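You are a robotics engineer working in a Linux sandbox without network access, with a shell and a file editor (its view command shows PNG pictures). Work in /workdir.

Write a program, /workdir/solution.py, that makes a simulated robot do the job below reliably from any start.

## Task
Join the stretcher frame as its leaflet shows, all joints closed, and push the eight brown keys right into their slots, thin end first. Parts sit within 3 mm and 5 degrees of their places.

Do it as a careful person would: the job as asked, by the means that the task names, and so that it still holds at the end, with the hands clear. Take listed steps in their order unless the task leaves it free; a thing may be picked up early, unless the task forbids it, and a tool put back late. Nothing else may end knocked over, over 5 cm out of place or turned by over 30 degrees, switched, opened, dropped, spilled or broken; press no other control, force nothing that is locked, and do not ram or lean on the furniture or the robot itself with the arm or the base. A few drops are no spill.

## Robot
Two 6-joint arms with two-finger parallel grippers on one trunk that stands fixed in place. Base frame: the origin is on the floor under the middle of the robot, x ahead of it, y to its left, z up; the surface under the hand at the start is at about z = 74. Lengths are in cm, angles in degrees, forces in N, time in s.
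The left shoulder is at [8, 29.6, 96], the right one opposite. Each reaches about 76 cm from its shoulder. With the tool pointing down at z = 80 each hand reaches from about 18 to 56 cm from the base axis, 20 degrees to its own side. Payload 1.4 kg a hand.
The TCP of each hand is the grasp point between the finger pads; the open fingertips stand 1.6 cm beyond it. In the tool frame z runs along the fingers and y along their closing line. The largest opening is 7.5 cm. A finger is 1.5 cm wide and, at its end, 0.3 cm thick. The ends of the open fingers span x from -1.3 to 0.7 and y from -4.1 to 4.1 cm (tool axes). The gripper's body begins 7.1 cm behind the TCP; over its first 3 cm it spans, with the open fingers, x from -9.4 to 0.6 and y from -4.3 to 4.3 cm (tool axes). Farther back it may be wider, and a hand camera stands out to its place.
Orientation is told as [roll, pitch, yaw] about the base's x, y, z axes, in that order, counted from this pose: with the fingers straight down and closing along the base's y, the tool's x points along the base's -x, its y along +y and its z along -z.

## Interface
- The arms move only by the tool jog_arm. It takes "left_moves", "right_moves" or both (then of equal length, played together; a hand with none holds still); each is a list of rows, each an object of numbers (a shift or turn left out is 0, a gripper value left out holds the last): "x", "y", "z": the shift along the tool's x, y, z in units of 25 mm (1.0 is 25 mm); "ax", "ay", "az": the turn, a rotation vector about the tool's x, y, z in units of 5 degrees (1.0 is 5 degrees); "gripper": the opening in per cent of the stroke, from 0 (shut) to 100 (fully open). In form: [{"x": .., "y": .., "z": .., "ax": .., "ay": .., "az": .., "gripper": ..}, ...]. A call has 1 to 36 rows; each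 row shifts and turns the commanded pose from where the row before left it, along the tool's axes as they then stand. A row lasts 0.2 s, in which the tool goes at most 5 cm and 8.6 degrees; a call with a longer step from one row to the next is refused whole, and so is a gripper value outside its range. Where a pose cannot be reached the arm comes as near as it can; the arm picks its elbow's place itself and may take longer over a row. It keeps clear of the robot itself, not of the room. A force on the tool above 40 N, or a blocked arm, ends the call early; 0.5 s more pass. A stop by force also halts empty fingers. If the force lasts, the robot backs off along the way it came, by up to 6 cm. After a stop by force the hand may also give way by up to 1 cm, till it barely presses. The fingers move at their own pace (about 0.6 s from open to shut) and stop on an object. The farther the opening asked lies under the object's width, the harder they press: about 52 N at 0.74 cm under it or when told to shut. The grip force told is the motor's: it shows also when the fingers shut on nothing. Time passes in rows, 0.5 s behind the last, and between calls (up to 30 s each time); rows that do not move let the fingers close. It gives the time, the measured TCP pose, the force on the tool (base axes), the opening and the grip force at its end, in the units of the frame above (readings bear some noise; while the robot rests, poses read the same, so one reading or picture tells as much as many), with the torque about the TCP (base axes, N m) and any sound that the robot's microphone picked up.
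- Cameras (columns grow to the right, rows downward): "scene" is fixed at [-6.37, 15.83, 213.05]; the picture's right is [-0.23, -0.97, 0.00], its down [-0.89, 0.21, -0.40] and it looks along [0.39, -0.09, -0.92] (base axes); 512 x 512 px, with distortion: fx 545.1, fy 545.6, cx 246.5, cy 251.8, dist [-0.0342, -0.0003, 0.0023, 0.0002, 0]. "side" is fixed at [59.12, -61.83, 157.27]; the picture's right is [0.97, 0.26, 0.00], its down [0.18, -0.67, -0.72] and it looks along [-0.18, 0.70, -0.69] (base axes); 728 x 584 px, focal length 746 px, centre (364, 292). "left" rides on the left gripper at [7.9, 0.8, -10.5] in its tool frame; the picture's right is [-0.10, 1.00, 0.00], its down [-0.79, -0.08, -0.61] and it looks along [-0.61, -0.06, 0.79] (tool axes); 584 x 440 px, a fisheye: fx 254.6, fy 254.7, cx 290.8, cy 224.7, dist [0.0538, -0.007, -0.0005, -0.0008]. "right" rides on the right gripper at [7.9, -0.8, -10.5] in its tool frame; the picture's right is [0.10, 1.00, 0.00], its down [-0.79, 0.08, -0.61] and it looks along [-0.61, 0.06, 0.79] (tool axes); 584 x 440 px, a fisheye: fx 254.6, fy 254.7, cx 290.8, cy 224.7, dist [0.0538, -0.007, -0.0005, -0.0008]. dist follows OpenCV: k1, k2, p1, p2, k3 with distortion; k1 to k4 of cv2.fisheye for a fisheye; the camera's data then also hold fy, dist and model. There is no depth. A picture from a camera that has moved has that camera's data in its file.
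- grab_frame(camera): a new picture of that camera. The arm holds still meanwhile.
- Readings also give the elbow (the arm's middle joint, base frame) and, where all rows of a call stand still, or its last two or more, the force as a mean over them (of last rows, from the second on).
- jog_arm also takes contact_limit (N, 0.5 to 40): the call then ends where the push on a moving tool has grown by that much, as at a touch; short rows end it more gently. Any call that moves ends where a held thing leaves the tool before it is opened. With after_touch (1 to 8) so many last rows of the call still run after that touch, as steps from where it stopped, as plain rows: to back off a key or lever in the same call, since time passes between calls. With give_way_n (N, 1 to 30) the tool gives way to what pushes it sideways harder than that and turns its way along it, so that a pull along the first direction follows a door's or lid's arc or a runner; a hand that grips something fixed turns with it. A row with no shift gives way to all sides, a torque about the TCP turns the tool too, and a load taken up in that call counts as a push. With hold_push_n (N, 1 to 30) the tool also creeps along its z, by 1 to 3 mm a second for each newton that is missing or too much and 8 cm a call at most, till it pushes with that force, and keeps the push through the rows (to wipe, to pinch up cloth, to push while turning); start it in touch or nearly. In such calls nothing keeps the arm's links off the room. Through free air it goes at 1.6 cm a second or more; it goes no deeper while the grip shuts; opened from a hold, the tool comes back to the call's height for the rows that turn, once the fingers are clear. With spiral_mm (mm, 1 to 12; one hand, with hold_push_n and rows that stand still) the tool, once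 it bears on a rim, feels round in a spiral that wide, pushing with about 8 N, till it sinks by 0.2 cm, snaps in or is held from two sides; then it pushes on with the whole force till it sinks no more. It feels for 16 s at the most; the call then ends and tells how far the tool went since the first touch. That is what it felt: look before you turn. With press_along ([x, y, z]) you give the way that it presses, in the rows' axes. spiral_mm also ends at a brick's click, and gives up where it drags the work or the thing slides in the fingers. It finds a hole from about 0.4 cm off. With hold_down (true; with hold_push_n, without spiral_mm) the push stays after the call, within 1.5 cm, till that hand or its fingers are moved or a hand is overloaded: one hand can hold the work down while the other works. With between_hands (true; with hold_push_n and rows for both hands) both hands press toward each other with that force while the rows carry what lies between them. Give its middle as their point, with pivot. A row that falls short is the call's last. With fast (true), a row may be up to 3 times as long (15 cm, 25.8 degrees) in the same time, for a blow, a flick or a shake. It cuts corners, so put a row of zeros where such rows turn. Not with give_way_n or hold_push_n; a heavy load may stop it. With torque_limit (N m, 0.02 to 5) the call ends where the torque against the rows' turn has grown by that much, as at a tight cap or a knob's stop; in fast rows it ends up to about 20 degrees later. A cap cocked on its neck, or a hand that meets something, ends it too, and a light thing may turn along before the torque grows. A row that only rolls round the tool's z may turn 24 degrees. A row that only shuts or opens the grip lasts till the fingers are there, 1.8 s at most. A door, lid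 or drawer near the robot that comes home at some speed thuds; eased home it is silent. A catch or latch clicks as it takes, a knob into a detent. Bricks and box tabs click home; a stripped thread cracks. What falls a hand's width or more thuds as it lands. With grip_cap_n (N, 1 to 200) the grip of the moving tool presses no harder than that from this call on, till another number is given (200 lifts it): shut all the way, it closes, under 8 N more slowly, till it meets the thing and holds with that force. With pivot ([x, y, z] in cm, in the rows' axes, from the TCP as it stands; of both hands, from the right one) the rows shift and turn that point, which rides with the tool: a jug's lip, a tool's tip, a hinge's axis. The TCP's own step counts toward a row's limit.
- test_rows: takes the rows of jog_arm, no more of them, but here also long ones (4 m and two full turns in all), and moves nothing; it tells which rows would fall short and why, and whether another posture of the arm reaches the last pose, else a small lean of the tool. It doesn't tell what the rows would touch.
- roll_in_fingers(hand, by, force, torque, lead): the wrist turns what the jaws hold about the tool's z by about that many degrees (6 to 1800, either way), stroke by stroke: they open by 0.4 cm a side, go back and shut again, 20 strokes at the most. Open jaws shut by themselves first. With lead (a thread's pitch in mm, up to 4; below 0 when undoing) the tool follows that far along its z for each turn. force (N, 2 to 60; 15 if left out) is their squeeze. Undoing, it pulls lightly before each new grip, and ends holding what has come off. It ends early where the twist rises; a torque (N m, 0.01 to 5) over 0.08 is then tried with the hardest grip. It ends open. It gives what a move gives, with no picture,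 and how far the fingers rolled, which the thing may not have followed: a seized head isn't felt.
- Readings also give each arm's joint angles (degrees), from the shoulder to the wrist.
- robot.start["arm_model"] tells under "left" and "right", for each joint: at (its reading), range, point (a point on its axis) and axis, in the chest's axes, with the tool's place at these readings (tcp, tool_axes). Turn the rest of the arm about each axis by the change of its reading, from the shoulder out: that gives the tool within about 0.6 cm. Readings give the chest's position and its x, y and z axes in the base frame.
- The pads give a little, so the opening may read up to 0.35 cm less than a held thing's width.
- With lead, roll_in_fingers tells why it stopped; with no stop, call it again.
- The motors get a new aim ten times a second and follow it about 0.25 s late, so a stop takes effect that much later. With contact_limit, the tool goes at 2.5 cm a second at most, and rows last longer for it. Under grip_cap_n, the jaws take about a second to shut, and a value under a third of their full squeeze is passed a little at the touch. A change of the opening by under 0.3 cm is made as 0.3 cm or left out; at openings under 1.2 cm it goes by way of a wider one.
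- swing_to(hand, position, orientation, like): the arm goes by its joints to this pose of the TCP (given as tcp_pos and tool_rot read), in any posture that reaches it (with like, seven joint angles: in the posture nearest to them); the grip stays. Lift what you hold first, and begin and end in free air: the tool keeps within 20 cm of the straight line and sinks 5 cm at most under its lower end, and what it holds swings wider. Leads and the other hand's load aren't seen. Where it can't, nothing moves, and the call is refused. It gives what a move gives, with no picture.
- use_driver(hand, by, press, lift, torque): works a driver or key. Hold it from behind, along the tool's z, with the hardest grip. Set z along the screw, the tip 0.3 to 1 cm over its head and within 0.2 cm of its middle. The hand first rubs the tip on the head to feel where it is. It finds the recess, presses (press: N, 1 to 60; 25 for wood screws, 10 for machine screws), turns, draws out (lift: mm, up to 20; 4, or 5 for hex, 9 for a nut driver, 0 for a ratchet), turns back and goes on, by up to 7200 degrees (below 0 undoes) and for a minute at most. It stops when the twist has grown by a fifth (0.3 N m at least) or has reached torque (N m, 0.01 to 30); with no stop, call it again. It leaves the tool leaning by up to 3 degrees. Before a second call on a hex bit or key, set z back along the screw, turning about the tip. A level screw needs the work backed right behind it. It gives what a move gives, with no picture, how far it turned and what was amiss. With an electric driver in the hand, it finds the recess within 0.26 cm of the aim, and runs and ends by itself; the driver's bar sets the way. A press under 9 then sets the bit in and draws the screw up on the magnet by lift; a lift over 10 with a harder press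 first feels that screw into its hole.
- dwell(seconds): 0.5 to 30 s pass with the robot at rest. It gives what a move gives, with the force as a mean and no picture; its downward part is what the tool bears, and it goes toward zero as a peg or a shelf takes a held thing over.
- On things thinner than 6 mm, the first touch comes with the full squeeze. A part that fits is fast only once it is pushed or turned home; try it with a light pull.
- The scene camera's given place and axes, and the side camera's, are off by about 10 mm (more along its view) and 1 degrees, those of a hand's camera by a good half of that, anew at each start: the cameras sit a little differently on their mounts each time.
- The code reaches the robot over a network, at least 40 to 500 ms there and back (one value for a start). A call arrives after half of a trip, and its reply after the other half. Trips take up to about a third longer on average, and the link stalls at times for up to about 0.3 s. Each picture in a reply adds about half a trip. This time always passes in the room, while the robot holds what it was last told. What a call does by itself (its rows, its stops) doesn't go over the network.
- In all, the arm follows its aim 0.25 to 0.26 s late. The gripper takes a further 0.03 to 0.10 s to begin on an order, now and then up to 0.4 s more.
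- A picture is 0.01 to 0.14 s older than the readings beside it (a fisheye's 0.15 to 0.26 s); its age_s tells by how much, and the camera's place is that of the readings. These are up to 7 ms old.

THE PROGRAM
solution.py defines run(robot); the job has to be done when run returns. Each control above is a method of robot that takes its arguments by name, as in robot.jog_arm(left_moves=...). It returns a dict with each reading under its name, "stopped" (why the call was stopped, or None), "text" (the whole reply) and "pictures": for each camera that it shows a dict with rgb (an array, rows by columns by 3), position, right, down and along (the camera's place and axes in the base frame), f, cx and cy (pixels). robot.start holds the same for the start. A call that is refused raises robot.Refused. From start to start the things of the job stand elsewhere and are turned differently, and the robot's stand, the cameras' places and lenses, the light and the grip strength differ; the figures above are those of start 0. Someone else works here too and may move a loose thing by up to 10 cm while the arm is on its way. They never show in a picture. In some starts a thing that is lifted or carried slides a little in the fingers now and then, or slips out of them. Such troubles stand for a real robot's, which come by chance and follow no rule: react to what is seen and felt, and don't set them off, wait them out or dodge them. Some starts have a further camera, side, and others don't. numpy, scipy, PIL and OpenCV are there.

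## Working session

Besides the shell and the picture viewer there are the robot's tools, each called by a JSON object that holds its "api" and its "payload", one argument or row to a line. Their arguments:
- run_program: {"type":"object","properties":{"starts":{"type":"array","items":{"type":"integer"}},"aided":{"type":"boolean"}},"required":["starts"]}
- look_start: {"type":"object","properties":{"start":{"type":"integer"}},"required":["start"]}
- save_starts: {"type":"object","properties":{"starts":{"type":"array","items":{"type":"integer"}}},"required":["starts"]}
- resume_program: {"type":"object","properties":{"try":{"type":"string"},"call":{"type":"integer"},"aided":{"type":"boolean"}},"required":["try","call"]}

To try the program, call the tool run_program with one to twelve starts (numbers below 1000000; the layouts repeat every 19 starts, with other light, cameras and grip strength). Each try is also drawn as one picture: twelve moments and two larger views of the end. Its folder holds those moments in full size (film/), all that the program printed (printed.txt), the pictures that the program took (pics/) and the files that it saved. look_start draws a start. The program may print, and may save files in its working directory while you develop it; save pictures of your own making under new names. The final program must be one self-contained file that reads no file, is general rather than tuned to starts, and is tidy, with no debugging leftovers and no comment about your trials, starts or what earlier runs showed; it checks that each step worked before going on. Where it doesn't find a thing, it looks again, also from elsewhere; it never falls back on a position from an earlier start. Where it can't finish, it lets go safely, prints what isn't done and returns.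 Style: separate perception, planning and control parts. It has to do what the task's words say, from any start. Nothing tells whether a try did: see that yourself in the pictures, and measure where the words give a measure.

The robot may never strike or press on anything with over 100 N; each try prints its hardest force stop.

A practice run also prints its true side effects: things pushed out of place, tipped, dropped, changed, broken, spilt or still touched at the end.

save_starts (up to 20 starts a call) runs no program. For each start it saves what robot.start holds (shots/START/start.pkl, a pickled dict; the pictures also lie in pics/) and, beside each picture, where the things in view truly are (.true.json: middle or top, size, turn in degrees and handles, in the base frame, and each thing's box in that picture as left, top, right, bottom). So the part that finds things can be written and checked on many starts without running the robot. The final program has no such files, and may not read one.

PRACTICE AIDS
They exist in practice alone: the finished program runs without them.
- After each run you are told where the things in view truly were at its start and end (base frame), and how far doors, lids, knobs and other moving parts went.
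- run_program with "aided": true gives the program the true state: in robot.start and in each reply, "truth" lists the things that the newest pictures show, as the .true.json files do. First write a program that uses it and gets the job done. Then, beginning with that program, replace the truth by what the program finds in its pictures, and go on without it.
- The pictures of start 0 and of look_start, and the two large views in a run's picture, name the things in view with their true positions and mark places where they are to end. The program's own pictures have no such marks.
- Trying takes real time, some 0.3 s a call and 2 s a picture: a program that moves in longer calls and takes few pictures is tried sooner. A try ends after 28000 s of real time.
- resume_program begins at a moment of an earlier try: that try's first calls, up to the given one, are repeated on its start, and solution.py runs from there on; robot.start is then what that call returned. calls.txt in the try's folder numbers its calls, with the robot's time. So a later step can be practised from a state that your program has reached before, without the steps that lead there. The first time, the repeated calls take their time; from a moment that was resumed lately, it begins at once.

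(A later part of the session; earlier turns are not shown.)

{"api": "run_program", "payload": {
  "starts": [29,30,31,32,33,34,35,36,37],
  "aided": true
}}

```text
start 29: the program ran to its end; ended at 44 s after 19 calls; force stops 0; side effects: none; picture: runs/021_start29/film.png
truly, at the start (base frame, cm): stamped stretcher bar middle [65.2, -2.2, 75.7], turned -80.0 degrees; long stretcher bar middle [42.9, 13.4, 75.7], turned 79.0 degrees; short stretcher bar middle [43.2, 38.5, 75.7], turned -89.0 degrees; short stretcher bar middle [40.1, 45.8, 75.7], turned 94.0 degrees; cross brace middle [72.9, 43.8, 75.7], turned 77.0 degrees; canvas key middle [34.8, -12.1, 75.9], turned 179.0 degrees; canvas key middle [34.7, -20.1, 75.9], turned 179.0 degrees; canvas key middle [40.0, -12.2, 75.9], turned 179.0 degrees; canvas key middle [39.9, -20.2, 75.9], turned 179.0 degrees; canvas key middle [45.2, -12.2, 75.9], turned 179.0 degrees; canvas key middle [45.1, -20.2, 75.9], turned 179.0 degrees; canvas key middle [50.4, -12.3, 75.9], turned 179.0 degrees; canvas key middle [50.3, -20.3, 75.9], turned 179.0 degrees; paint box middle [48.8, -47.0, 75.3], turned -90.0 degrees; yellow small tube middle [49.4, -53.6, 75.4], turned 90.0 degrees; green small tube middle [49.4, -40.4, 75.4], turned -90.0 degrees
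truly, at the end (base frame, cm): stamped stretcher bar middle [65.2, -2.2, 75.7], turned -80.0 degrees; long stretcher bar middle [42.9, 13.4, 75.7], turned 79.0 degrees; short stretcher bar middle [43.2, 38.5, 75.7], turned -89.0 degrees; short stretcher bar middle [40.1, 45.8, 75.7], turned 94.0 degrees; cross brace middle [72.9, 43.8, 75.7], turned 77.0 degrees; canvas key middle [34.8, -12.1, 75.9], turned 179.0 degrees; canvas key middle [34.7, -20.1, 75.9], turned 179.0 degrees; canvas key middle [40.0, -12.2, 75.9], turned 179.0 degrees; canvas key middle [39.9, -20.2, 75.9], turned 179.0 degrees; canvas key middle [45.2, -12.2, 75.9], turned 179.0 degrees; canvas key middle [45.1, -20.2, 75.9], turned 179.0 degrees; canvas key middle [50.4, -12.3, 75.9], turned 179.0 degrees; canvas key middle [50.3, -20.3, 75.9], turned 179.0 degrees; key rest middle [42.6, -16.6, 74.8], turned -91.0 degrees; dipper cup middle [34.0, 56.5, 75.7], turned 90.0 degrees; green small tube middle [49.4, -40.4, 75.4], turned -90.0 degrees

start 30: the program ran to its end; ended at 35 s after 19 calls; force stops 0; side effects: none; picture: runs/021_start30/film.png
truly, at the start (base frame, cm): stamped stretcher bar middle [64.0, 10.1, 75.7], turned -79.0 degrees; long stretcher bar middle [34.3, -6.1, 75.7], turned 92.0 degrees; short stretcher bar middle [37.1, 39.2, 75.7], turned 165.0 degrees; short stretcher bar middle [49.3, 15.5, 75.7], turned 134.0 degrees; cross brace middle [58.4, 41.9, 75.7], turned 19.0 degrees; canvas key middle [43.7, -15.1, 75.9], turned -180.0 degrees; canvas key middle [43.7, -23.1, 75.9], turned -180.0 degrees; canvas key middle [48.9, -15.1, 75.9], turned -180.0 degrees; canvas key middle [48.9, -23.1, 75.9], turned -180.0 degrees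; canvas key middle [54.1, -15.1, 75.9], turned -180.0 degrees; canvas key middle [54.1, -23.1, 75.9], turned -180.0 degrees; canvas key middle [59.3, -15.1, 75.9], turned -180.0 degrees; canvas key middle [59.3, -23.1, 75.9], turned -180.0 degrees; dipper cup middle [39.0, 56.5, 75.7], turned 90.0 degrees; dipper cup middle [47.0, 56.5, 75.7], turned 90.0 degrees; head rail middle [39.0, 68.5, 74.6], turned -90.0 degrees
truly, at the end (base frame, cm): stamped stretcher bar middle [64.0, 10.1, 75.7], turned -79.0 degrees; long stretcher bar middle [34.3, -6.1, 75.7], turned 92.0 degrees; short stretcher bar middle [37.1, 39.2, 75.7], turned 165.0 degrees; short stretcher bar middle [49.3, 15.5, 75.7], turned 134.0 degrees; cross brace middle [58.4, 41.9, 75.7], turned 19.0 degrees; canvas key middle [43.7, -15.1, 75.9], turned -180.0 degrees; canvas key middle [43.7, -23.1, 75.9], turned -180.0 degrees; canvas key middle [48.9, -15.1, 75.9], turned -180.0 degrees; canvas key middle [48.9, -23.1, 75.9], turned -180.0 degrees; canvas key middle [54.1, -15.1, 75.9], turned -180.0 degrees; canvas key middle [54.1, -23.1, 75.9], turned -180.0 degrees; canvas key middle [59.3, -15.1, 75.9], turned -180.0 degrees; canvas key middle [59.3, -23.1, 75.9], turned -180.0 degrees; key rest middle [51.5, -19.5, 74.8], turned -90.0 degrees; green small tube middle [54.4, -40.4, 75.4], turned -90.0 degrees; dipper cup middle [39.0, 56.5, 75.7], turned 90.0 degrees

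start 31: the program ran to its end; ended at 37 s after 19 calls; force stops 0; side effects: none; picture: runs/021_start31/film.png
truly, at the start (base frame, cm): stamped stretcher bar middle [55.9, 17.9, 75.7], turned -94.0 degrees; long stretcher bar middle [27.6, 24.7, 75.7], turned 90.0 degrees; short stretcher bar middle [40.8, 21.0, 75.7], turned -65.0 degrees; short stretcher bar middle [49.5, 51.7, 75.7], turned 121.0 degrees; cross brace middle [40.7, 37.6, 75.7], turned 101.0 degrees; canvas key middle [40.6, -10.8, 75.9], turned 180.0 degrees; canvas key middle [40.6, -18.8, 75.9], turned 180.0 degrees; canvas key middle [45.8, -10.8, 75.9], turned 180.0 degrees; canvas key middle [45.8, -18.8, 75.9], turned 180.0 degrees; canvas key middle [51.0, -10.9, 75.9], turned 180.0 degrees; canvas key middle [51.0, -18.9, 75.9], turned 180.0 degrees; canvas key middle [56.2, -10.9, 75.9], turned 180.0 degrees; canvas key middle [56.2, -18.9, 75.9], turned 180.0 degrees; paint box middle [43.8, -42.0, 75.3], turned -90.0 degrees; yellow small tube middle [44.4, -48.6, 75.4], turned 90.0 degrees; green small tube middle [44.4, -35.4, 75.4], turned -90.0 degrees
truly, at the end (base frame, cm): stamped stretcher bar middle [55.9, 17.9, 75.7], turned -94.0 degrees; long stretcher bar middle [27.6, 24.7, 75.7], turned 90.0 degrees; short stretcher bar middle [40.8, 21.0, 75.7], turned -65.0 degrees; short stretcher bar middle [49.5, 51.7, 75.7], turned 121.0 degrees; cross brace middle [40.7, 37.6, 75.7], turned 101.0 degrees; canvas key middle [40.6, -10.8, 75.9], turned 180.0 degrees; canvas key middle [40.6, -18.8, 75.9], turned 180.0 degrees; canvas key middle [45.8, -10.8, 75.9], turned 180.0 degrees; canvas key middle [45.8, -18.8, 75.9], turned 180.0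 degrees; canvas key middle [51.0, -10.9, 75.9], turned 180.0 degrees; canvas key middle [51.0, -18.9, 75.9], turned 180.0 degrees; canvas key middle [56.2, -10.9, 75.9], turned 180.0 degrees; canvas key middle [56.2, -18.9, 75.9], turned 180.0 degrees; key rest middle [48.4, -15.3, 74.8], turned -90.0 degrees; green small tube middle [44.4, -35.4, 75.4], turned -90.0 degrees; black small tube middle [49.6, -35.4, 75.4], turned -90.0 degrees

start 32: the program ran to its end; ended at 37 s after 19 calls; force stops 0; side effects: none; picture: runs/021_start32/film.png
truly, at the start (base frame, cm): stamped stretcher bar middle [67.3, -15.2, 75.7], turned 90.0 degrees; long stretcher bar middle [35.2, -0.3, 75.7], turned 90.0 degrees; short stretcher bar middle [50.1, 33.5, 75.7], turned -10.0 degrees; short stretcher bar middle [45.3, -0.6, 75.7], turned 30.0 degrees; cross brace middle [63.2, 32.3, 75.7], turned 8.0 degrees; canvas key middle [44.4, -23.0, 75.9], turned 176.0 degrees; canvas key middle [43.9, -31.0, 75.9], turned 176.0 degrees; canvas key middle [49.6, -23.4, 75.9], turned 176.0 degrees; canvas key middle [49.1, -31.4, 75.9], turned 176.0 degrees; canvas key middle [54.8, -23.8, 75.9], turned 176.0 degrees; canvas key middle [54.2, -31.8, 75.9], turned 176.0 degrees; canvas key middle [60.0, -24.1, 75.9], turned 176.0 degrees; canvas key middle [59.4, -32.1, 75.9], turned 176.0 degrees; dipper cup middle [39.0, 46.5, 75.7], turned 90.0 degrees; dipper cup middle [47.0, 46.5, 75.7], turned 90.0 degrees; key rest middle [51.9, -28.0, 74.8], turned -94.0 degrees
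truly, at the end (base frame, cm): stamped stretcher bar middle [67.3, -15.2, 75.7], turned 90.0 degrees; long stretcher bar middle [35.2, -0.3, 75.7], turned 90.0 degrees; short stretcher bar middle [50.1, 33.5, 75.7], turned -10.0 degrees; short stretcher bar middle [45.3, -0.6, 75.7], turned 30.0 degrees; cross brace middle [63.2, 32.3, 75.7], turned 8.0 degrees; canvas key middle [44.4, -23.0, 75.9], turned 176.0 degrees; canvas key middle [43.9, -31.0, 75.9], turned 176.0 degrees; canvas key middle [49.6, -23.4, 75.9], turned 176.0 degrees; canvas key middle [49.1, -31.4, 75.9], turned 176.0 degrees; canvas key middle [54.8, -23.8, 75.9], turned 176.0 degrees; canvas key middle [54.2, -31.8, 75.9], turned 176.0 degrees; canvas key middle [60.0, -24.1, 75.9], turned 176.0 degrees; canvas key middle [59.4, -32.1, 75.9], turned 176.0 degrees; key rest middle [51.9, -28.0, 74.8], turned -94.0 degrees; dipper cup middle [39.0, 46.5, 75.7], turned 90.0 degrees; head rail middle [39.0, 58.5, 74.6], turned -90.0 degrees

start 33: the program ran to its end; ended at 43 s after 19 calls; force stops 0; side effects: none; picture: runs/021_start33/film.png
truly, at the start (base frame, cm): stamped stretcher bar middle [62.6, 10.1, 75.7], turned -92.0 degrees; long stretcher bar middle [31.0, 10.0, 75.7], turned 92.0 degrees; short stretcher bar middle [47.4, -0.1, 75.7], turned 63.0 degrees; short stretcher bar middle [45.4, 30.0, 75.7], turned 121.0 degrees; cross brace middle [48.3, 19.2, 75.7], turned -100.0 degrees; canvas key middle [39.8, -18.7, 75.9], turned -173.0 degrees; canvas key middle [40.7, -26.7, 75.9], turned -173.0 degrees; canvas key middle [45.0, -18.1, 75.9], turned -173.0 degrees; canvas key middle [45.9, -26.1, 75.9], turned -173.0 degrees; canvas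 key middle [50.2, -17.5, 75.9], turned -173.0 degrees; canvas key middle [51.1, -25.5, 75.9], turned -173.0 degrees; canvas key middle [55.3, -17.0, 75.9], turned -173.0 degrees; canvas key middle [56.2, -24.9, 75.9], turned -173.0 degrees; green small tube middle [49.4, -45.4, 75.4], turned -90.0 degrees; paint box middle [48.8, -52.0, 75.3], turned -90.0 degrees; yellow small tube middle [49.4, -58.6, 75.4], turned 90.0 degrees
truly, at the end (base frame, cm): stamped stretcher bar middle [62.6, 10.1, 75.7], turned -92.0 degrees; long stretcher bar middle [31.0, 10.0, 75.7], turned 92.0 degrees; short stretcher bar middle [47.4, -0.1, 75.7], turned 63.0 degrees; short stretcher bar middle [45.4, 30.0, 75.7], turned 121.0 degrees; cross brace middle [48.3, 19.2, 75.7], turned -100.0 degrees; canvas key middle [39.8, -18.7, 75.9], turned -173.0 degrees; canvas key middle [40.7, -26.7, 75.9], turned -173.0 degrees; canvas key middle [45.0, -18.1, 75.9], turned -173.0 degrees; canvas key middle [45.9, -26.1, 75.9], turned -173.0 degrees; canvas key middle [50.2, -17.5, 75.9], turned -173.0 degrees; canvas key middle [51.1, -25.5, 75.9], turned -173.0 degrees; canvas key middle [55.3, -17.0, 75.9], turned -173.0 degrees; canvas key middle [56.2, -24.9, 75.9], turned -173.0 degrees; key rest middle [48.1, -22.2, 74.8], turned -83.0 degrees; dipper cup middle [34.0, 51.5, 75.7], turned 90.0 degrees; head rail middle [34.0, 63.5, 74.6], turned -90.0 degrees

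start 34: the program ran to its end; ended at 48 s after 19 calls; force stops 0; side effects: none; picture: runs/021_start34/film.png
truly, at the start (base frame, cm): stamped stretcher bar middle [64.7, 14.9, 75.7], turned -91.0 degrees; long stretcher bar middle [59.1, 28.1, 75.7], turned 92.0 degrees; short stretcher bar middle [38.5, 28.9, 75.7], turned -16.0 degrees; short stretcher bar middle [48.5, 27.8, 75.7], turned 166.0 degrees; cross brace middle [72.9, 24.7, 75.7], turned -177.0 degrees; canvas key middle [38.5, -9.6, 75.9], turned -177.0 degrees; canvas key middle [38.9, -17.6, 75.9], turned -177.0 degrees; canvas key middle [43.7, -9.3, 75.9], turned -177.0 degrees; canvas key middle [44.1, -17.3, 75.9], turned -177.0 degrees; canvas key middle [48.9, -9.0, 75.9], turned -177.0 degrees; canvas key middle [49.3, -17.0, 75.9], turned -177.0 degrees; canvas key middle [54.1, -8.8, 75.9], turned -177.0 degrees; canvas key middle [54.5, -16.8, 75.9], turned -177.0 degrees; key rest middle [46.6, -13.6, 74.8], turned -87.0 degrees; green small tube middle [54.4, -35.4, 75.4], turned -90.0 degrees; black small tube middle [59.6, -35.4, 75.4], turned -90.0 degrees
truly, at the end (base frame, cm): stamped stretcher bar middle [64.7, 14.9, 75.7], turned -91.0 degrees; long stretcher bar middle [59.1, 28.1, 75.7], turned 92.0 degrees; short stretcher bar middle [38.5, 28.9, 75.7], turned -16.0 degrees; short stretcher bar middle [48.5, 27.8, 75.7], turned 166.0 degrees; cross brace middle [72.9, 24.7, 75.7], turned -177.0 degrees; canvas key middle [38.5, -9.6, 75.9], turned -177.0 degrees; canvas key middle [38.9, -17.6, 75.9], turned -177.0 degrees; canvas key middle [43.7, -9.3, 75.9], turned -177.0 degrees; canvas key middle [44.1, -17.3, 75.9], turned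 -177.0 degrees; canvas key middle [48.9, -9.0, 75.9], turned -177.0 degrees; canvas key middle [49.3, -17.0, 75.9], turned -177.0 degrees; canvas key middle [54.1, -8.8, 75.9], turned -177.0 degrees; canvas key middle [54.5, -16.8, 75.9], turned -177.0 degrees; key rest middle [46.6, -13.6, 74.8], turned -87.0 degrees; green small tube middle [54.4, -35.4, 75.4], turned -90.0 degrees; black small tube middle [59.6, -35.4, 75.4], turned -90.0 degrees

start 35: the program ran to its end; ended at 42 s after 19 calls; force stops 0; side effects: none; picture: runs/021_start35/film.png
truly, at the start (base frame, cm): stamped stretcher bar middle [70.5, -4.1, 75.7], turned -92.0 degrees; long stretcher bar middle [43.0, -5.2, 75.7], turned -93.0 degrees; short stretcher bar middle [56.1, 21.3, 75.7], turned -161.0 degrees; short stretcher bar middle [54.5, -11.9, 75.7], turned -24.0 degrees; cross brace middle [71.7, 24.3, 75.7], turned -109.0 degrees; canvas key middle [43.4, -30.9, 75.9], turned 178.0 degrees; canvas key middle [43.2, -38.9, 75.9], turned 178.0 degrees; canvas key middle [48.6, -31.0, 75.9], turned 178.0 degrees; canvas key middle [48.4, -39.0, 75.9], turned 178.0 degrees; canvas key middle [53.8, -31.2, 75.9], turned 178.0 degrees; canvas key middle [53.6, -39.2, 75.9], turned 178.0 degrees; canvas key middle [59.0, -31.4, 75.9], turned 178.0 degrees; canvas key middle [58.8, -39.4, 75.9], turned 178.0 degrees; key rest middle [51.1, -35.5, 74.8], turned -92.0 degrees; green small tube middle [54.4, -55.4, 75.4], turned -90.0 degrees; black small tube middle [59.6, -55.4, 75.4], turned -90.0 degrees
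truly, at the end (base frame, cm): stamped stretcher bar middle [70.5, -4.1, 75.7], turned -92.0 degrees; long stretcher bar middle [43.0, -5.2, 75.7], turned -93.0 degrees; short stretcher bar middle [56.1, 21.3, 75.7], turned -161.0 degrees; short stretcher bar middle [54.5, -11.9, 75.7], turned -24.0 degrees; cross brace middle [71.7, 24.3, 75.7], turned -109.0 degrees; canvas key middle [43.4, -30.9, 75.9], turned 178.0 degrees; canvas key middle [43.2, -38.9, 75.9], turned 178.0 degrees; canvas key middle [48.6, -31.0, 75.9], turned 178.0 degrees; canvas key middle [48.4, -39.0, 75.9], turned 178.0 degrees; canvas key middle [53.8, -31.2, 75.9], turned 178.0 degrees; canvas key middle [53.6, -39.2, 75.9], turned 178.0 degrees; canvas key middle [59.0, -31.4, 75.9], turned 178.0 degrees; canvas key middle [58.8, -39.4, 75.9], turned 178.0 degrees; key rest middle [51.1, -35.5, 74.8], turned -92.0 degrees; dipper cup middle [39.0, 41.5, 75.7], turned 90.0 degrees; star knob middle [46.5, 50.0, 74.7], turned 90.0 degrees

start 36: the program ran to its end; ended at 39 s after 19 calls; force stops 0; side effects: none; picture: runs/021_start36/film.png
truly, at the start (base frame, cm): stamped stretcher bar middle [62.4, 5.4, 75.7], turned -87.0 degrees; long stretcher bar middle [35.7, 7.6, 75.7], turned 83.0 degrees; short stretcher bar middle [40.5, 31.5, 75.7], turned -90.0 degrees; short stretcher bar middle [43.4, 41.1, 75.7], turned 92.0 degrees; cross brace middle [50.8, 18.9, 75.7], turned -159.0 degrees; canvas key middle [38.0, -20.4, 75.9], turned -173.0 degrees; canvas key middle [39.0, -28.3, 75.9], turned -173.0 degrees; canvas key middle [43.2, -19.7, 75.9], turned -173.0 degrees; canvas key middle [44.1, -27.7, 75.9], turned -173.0 degrees; canvas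 key middle [48.3, -19.1, 75.9], turned -173.0 degrees; canvas key middle [49.3, -27.0, 75.9], turned -173.0 degrees; canvas key middle [53.5, -18.5, 75.9], turned -173.0 degrees; canvas key middle [54.5, -26.4, 75.9], turned -173.0 degrees; key rest middle [46.3, -23.8, 74.8], turned -83.0 degrees; green small tube middle [49.4, -45.4, 75.4], turned -90.0 degrees
truly, at the end (base frame, cm): stamped stretcher bar middle [62.4, 5.4, 75.7], turned -87.0 degrees; long stretcher bar middle [35.7, 7.6, 75.7], turned 83.0 degrees; short stretcher bar middle [40.5, 31.5, 75.7], turned -90.0 degrees; short stretcher bar middle [43.4, 41.1, 75.7], turned 92.0 degrees; cross brace middle [50.8, 18.9, 75.7], turned -159.0 degrees; canvas key middle [38.0, -20.4, 75.9], turned -173.0 degrees; canvas key middle [39.0, -28.3, 75.9], turned -173.0 degrees; canvas key middle [43.2, -19.7, 75.9], turned -173.0 degrees; canvas key middle [44.1, -27.7, 75.9], turned -173.0 degrees; canvas key middle [48.3, -19.1, 75.9], turned -173.0 degrees; canvas key middle [49.3, -27.0, 75.9], turned -173.0 degrees; canvas key middle [53.5, -18.5, 75.9], turned -173.0 degrees; canvas key middle [54.5, -26.4, 75.9], turned -173.0 degrees; key rest middle [46.3, -23.8, 74.8], turned -83.0 degrees; dipper cup middle [34.0, 51.5, 75.7], turned 90.0 degrees; head rail middle [34.0, 63.5, 74.6], turned -90.0 degrees

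start 37: the program ran to its end; ended at 44 s after 19 calls; force stops 0; side effects: none; picture: runs/021_start37/film.png
truly, at the start (base frame, cm): stamped stretcher bar middle [63.5, -4.3, 75.7], turned -92.0 degrees; long stretcher bar middle [35.0, -2.9, 75.7], turned 90.0 degrees; short stretcher bar middle [49.5, 15.1, 75.7], turned -83.0 degrees; short stretcher bar middle [56.2, 28.8, 75.7], turned 161.0 degrees; cross brace middle [52.3, -0.8, 75.7], turned -39.0 degrees; canvas key middle [41.3, -29.8, 75.9], turned 178.0 degrees; canvas key middle [41.0, -37.8, 75.9], turned 178.0 degrees; canvas key middle [46.5, -30.0, 75.9], turned 178.0 degrees; canvas key middle [46.2, -38.0, 75.9], turned 178.0 degrees; canvas key middle [51.7, -30.1, 75.9], turned 178.0 degrees; canvas key middle [51.4, -38.1, 75.9], turned 178.0 degrees; canvas key middle [56.9, -30.3, 75.9], turned 178.0 degrees; canvas key middle [56.6, -38.3, 75.9], turned 178.0 degrees; dipper cup middle [39.0, 41.5, 75.7], turned 90.0 degrees; head rail middle [39.0, 53.5, 74.6], turned -90.0 degrees; dipper cup middle [47.0, 41.5, 75.7], turned 90.0 degrees
truly, at the end (base frame, cm): stamped stretcher bar middle [63.5, -4.3, 75.7], turned -92.0 degrees; long stretcher bar middle [35.0, -2.9, 75.7], turned 90.0 degrees; short stretcher bar middle [49.5, 15.1, 75.7], turned -83.0 degrees; short stretcher bar middle [56.2, 28.8, 75.7], turned 161.0 degrees; cross brace middle [52.3, -0.8, 75.7], turned -39.0 degrees; canvas key middle [41.3, -29.8, 75.9], turned 178.0 degrees; canvas key middle [41.0, -37.8, 75.9], turned 178.0 degrees; canvas key middle [46.5, -30.0, 75.9], turned 178.0 degrees; canvas key middle [46.2, -38.0, 75.9], turned 178.0 degrees; canvas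 key middle [51.7, -30.1, 75.9], turned 178.0 degrees; canvas key middle [51.4, -38.1, 75.9], turned 178.0 degrees; canvas key middle [56.9, -30.3, 75.9], turned 178.0 degrees; canvas key middle [56.6, -38.3, 75.9], turned 178.0 degrees; key rest middle [48.9, -34.5, 74.8], turned -92.0 degrees; head rail middle [39.0, 53.5, 74.6], turned -90.0 degrees; dipper cup middle [39.0, 41.5, 75.7], turned 90.0 degrees
```

```bash
cd /workdir && mkdir -p recs && for d in runs/02[01]_start*; do n=${d##*start}; cp $d/rec.pkl recs/$n.pkl; done; ls recs | tr '\n' ' '; grep lead runs/020_start19/log.txt runs/020_start24/log.txt | cut -d: -f2; python3 - <<'EOF'
import pickle,numpy as np,cv2
ims=[pickle.load(open(f'/workdir/recs/{n}.pkl','rb'))[1][0][2]['pictures']['scene']['rgb'][...,::-1] for n in (20,22,24,27,29,32,34,35)]
cv2.imwrite('/workdir/pics/m.jpg',np.vstack([np.hstack(ims[i:i+4]) for i in (0,4)]))
EOF
```

```text
19.pkl 20.pkl 21.pkl 22.pkl 23.pkl 24.pkl 25.pkl 26.pkl 27.pkl 28.pkl 29.pkl 30.pkl 31.pkl 32.pkl 33.pkl 34.pkl 35.pkl 36.pkl 37.pkl lead [ 0.01 -0.08 -0.2  -0.5  -0.2  -0.1 ]
lead [ 0.09 -0.08  0.05  0.5  -0.3   0.3 ]
lead [ 0.11  0.06 -0.02  0.16  0.12  0.2 ]
lead [ 0.1   0.08 -0.16 -0.1  -0.25 -0.46]
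lead [ 0.1  -0.04  0.01 -0.11 -0.29  0.54]
lead [ 0.18  0.16 -0.    0.05 -0.43 -0.36]
lead [-0.01 -0.08  0.11 -0.45 -0.13  0.45]
lead [-0.14  0.09  0.08 -0.36  0.16 -0.2 ]
lead [-0.01 -0.22 -0.15 -0.79 -0.29 -0.3 ]
lead [-0.03 -0.14 -0.04 -0.43  0.24 -0.3 ]
lead [ 0.01 -0.05 -0.07 -0.21  0.18  0.64]
lead [ 0.07  0.01  0.04 -0.01 -0.22 -0.41]
lead [ 0.04 -0.04 -0.01 -0.3   0.    0.  ]
lead [ 0.11 -0.06 -0.05  0.02 -0.25  0.3 ]
lead [-0.13  0.02 -0.05  0.43  0.4   0.3 ]
lead [ 0.02  0.13 -0.14 -0.02  0.25 -0.29]
lead [ 0.12 -0.05  0.02 -0.11 -0.12  0.14]
lead [ 0.13  0.01  0.08  0.14 -0.38 -0.28]
lead [ 0.13 -0.12  0.06 -0.45 -0.13  0.41]
lead [-0.11  0.08  0.1  -0.06 -0.24 -0.2 ]
lead [ 0.02 -0.08 -0.06 -0.39 -0.48 -0.2 ]
lead [ 0.09  0.   -0.06 -0.51  0.15 -0.2 ]
lead [-0.07  0.03 -0.1  -0.15 -0.01  0.51]
lead [ 0.04  0.05 -0.04  0.03 -0.13 -0.34]
```

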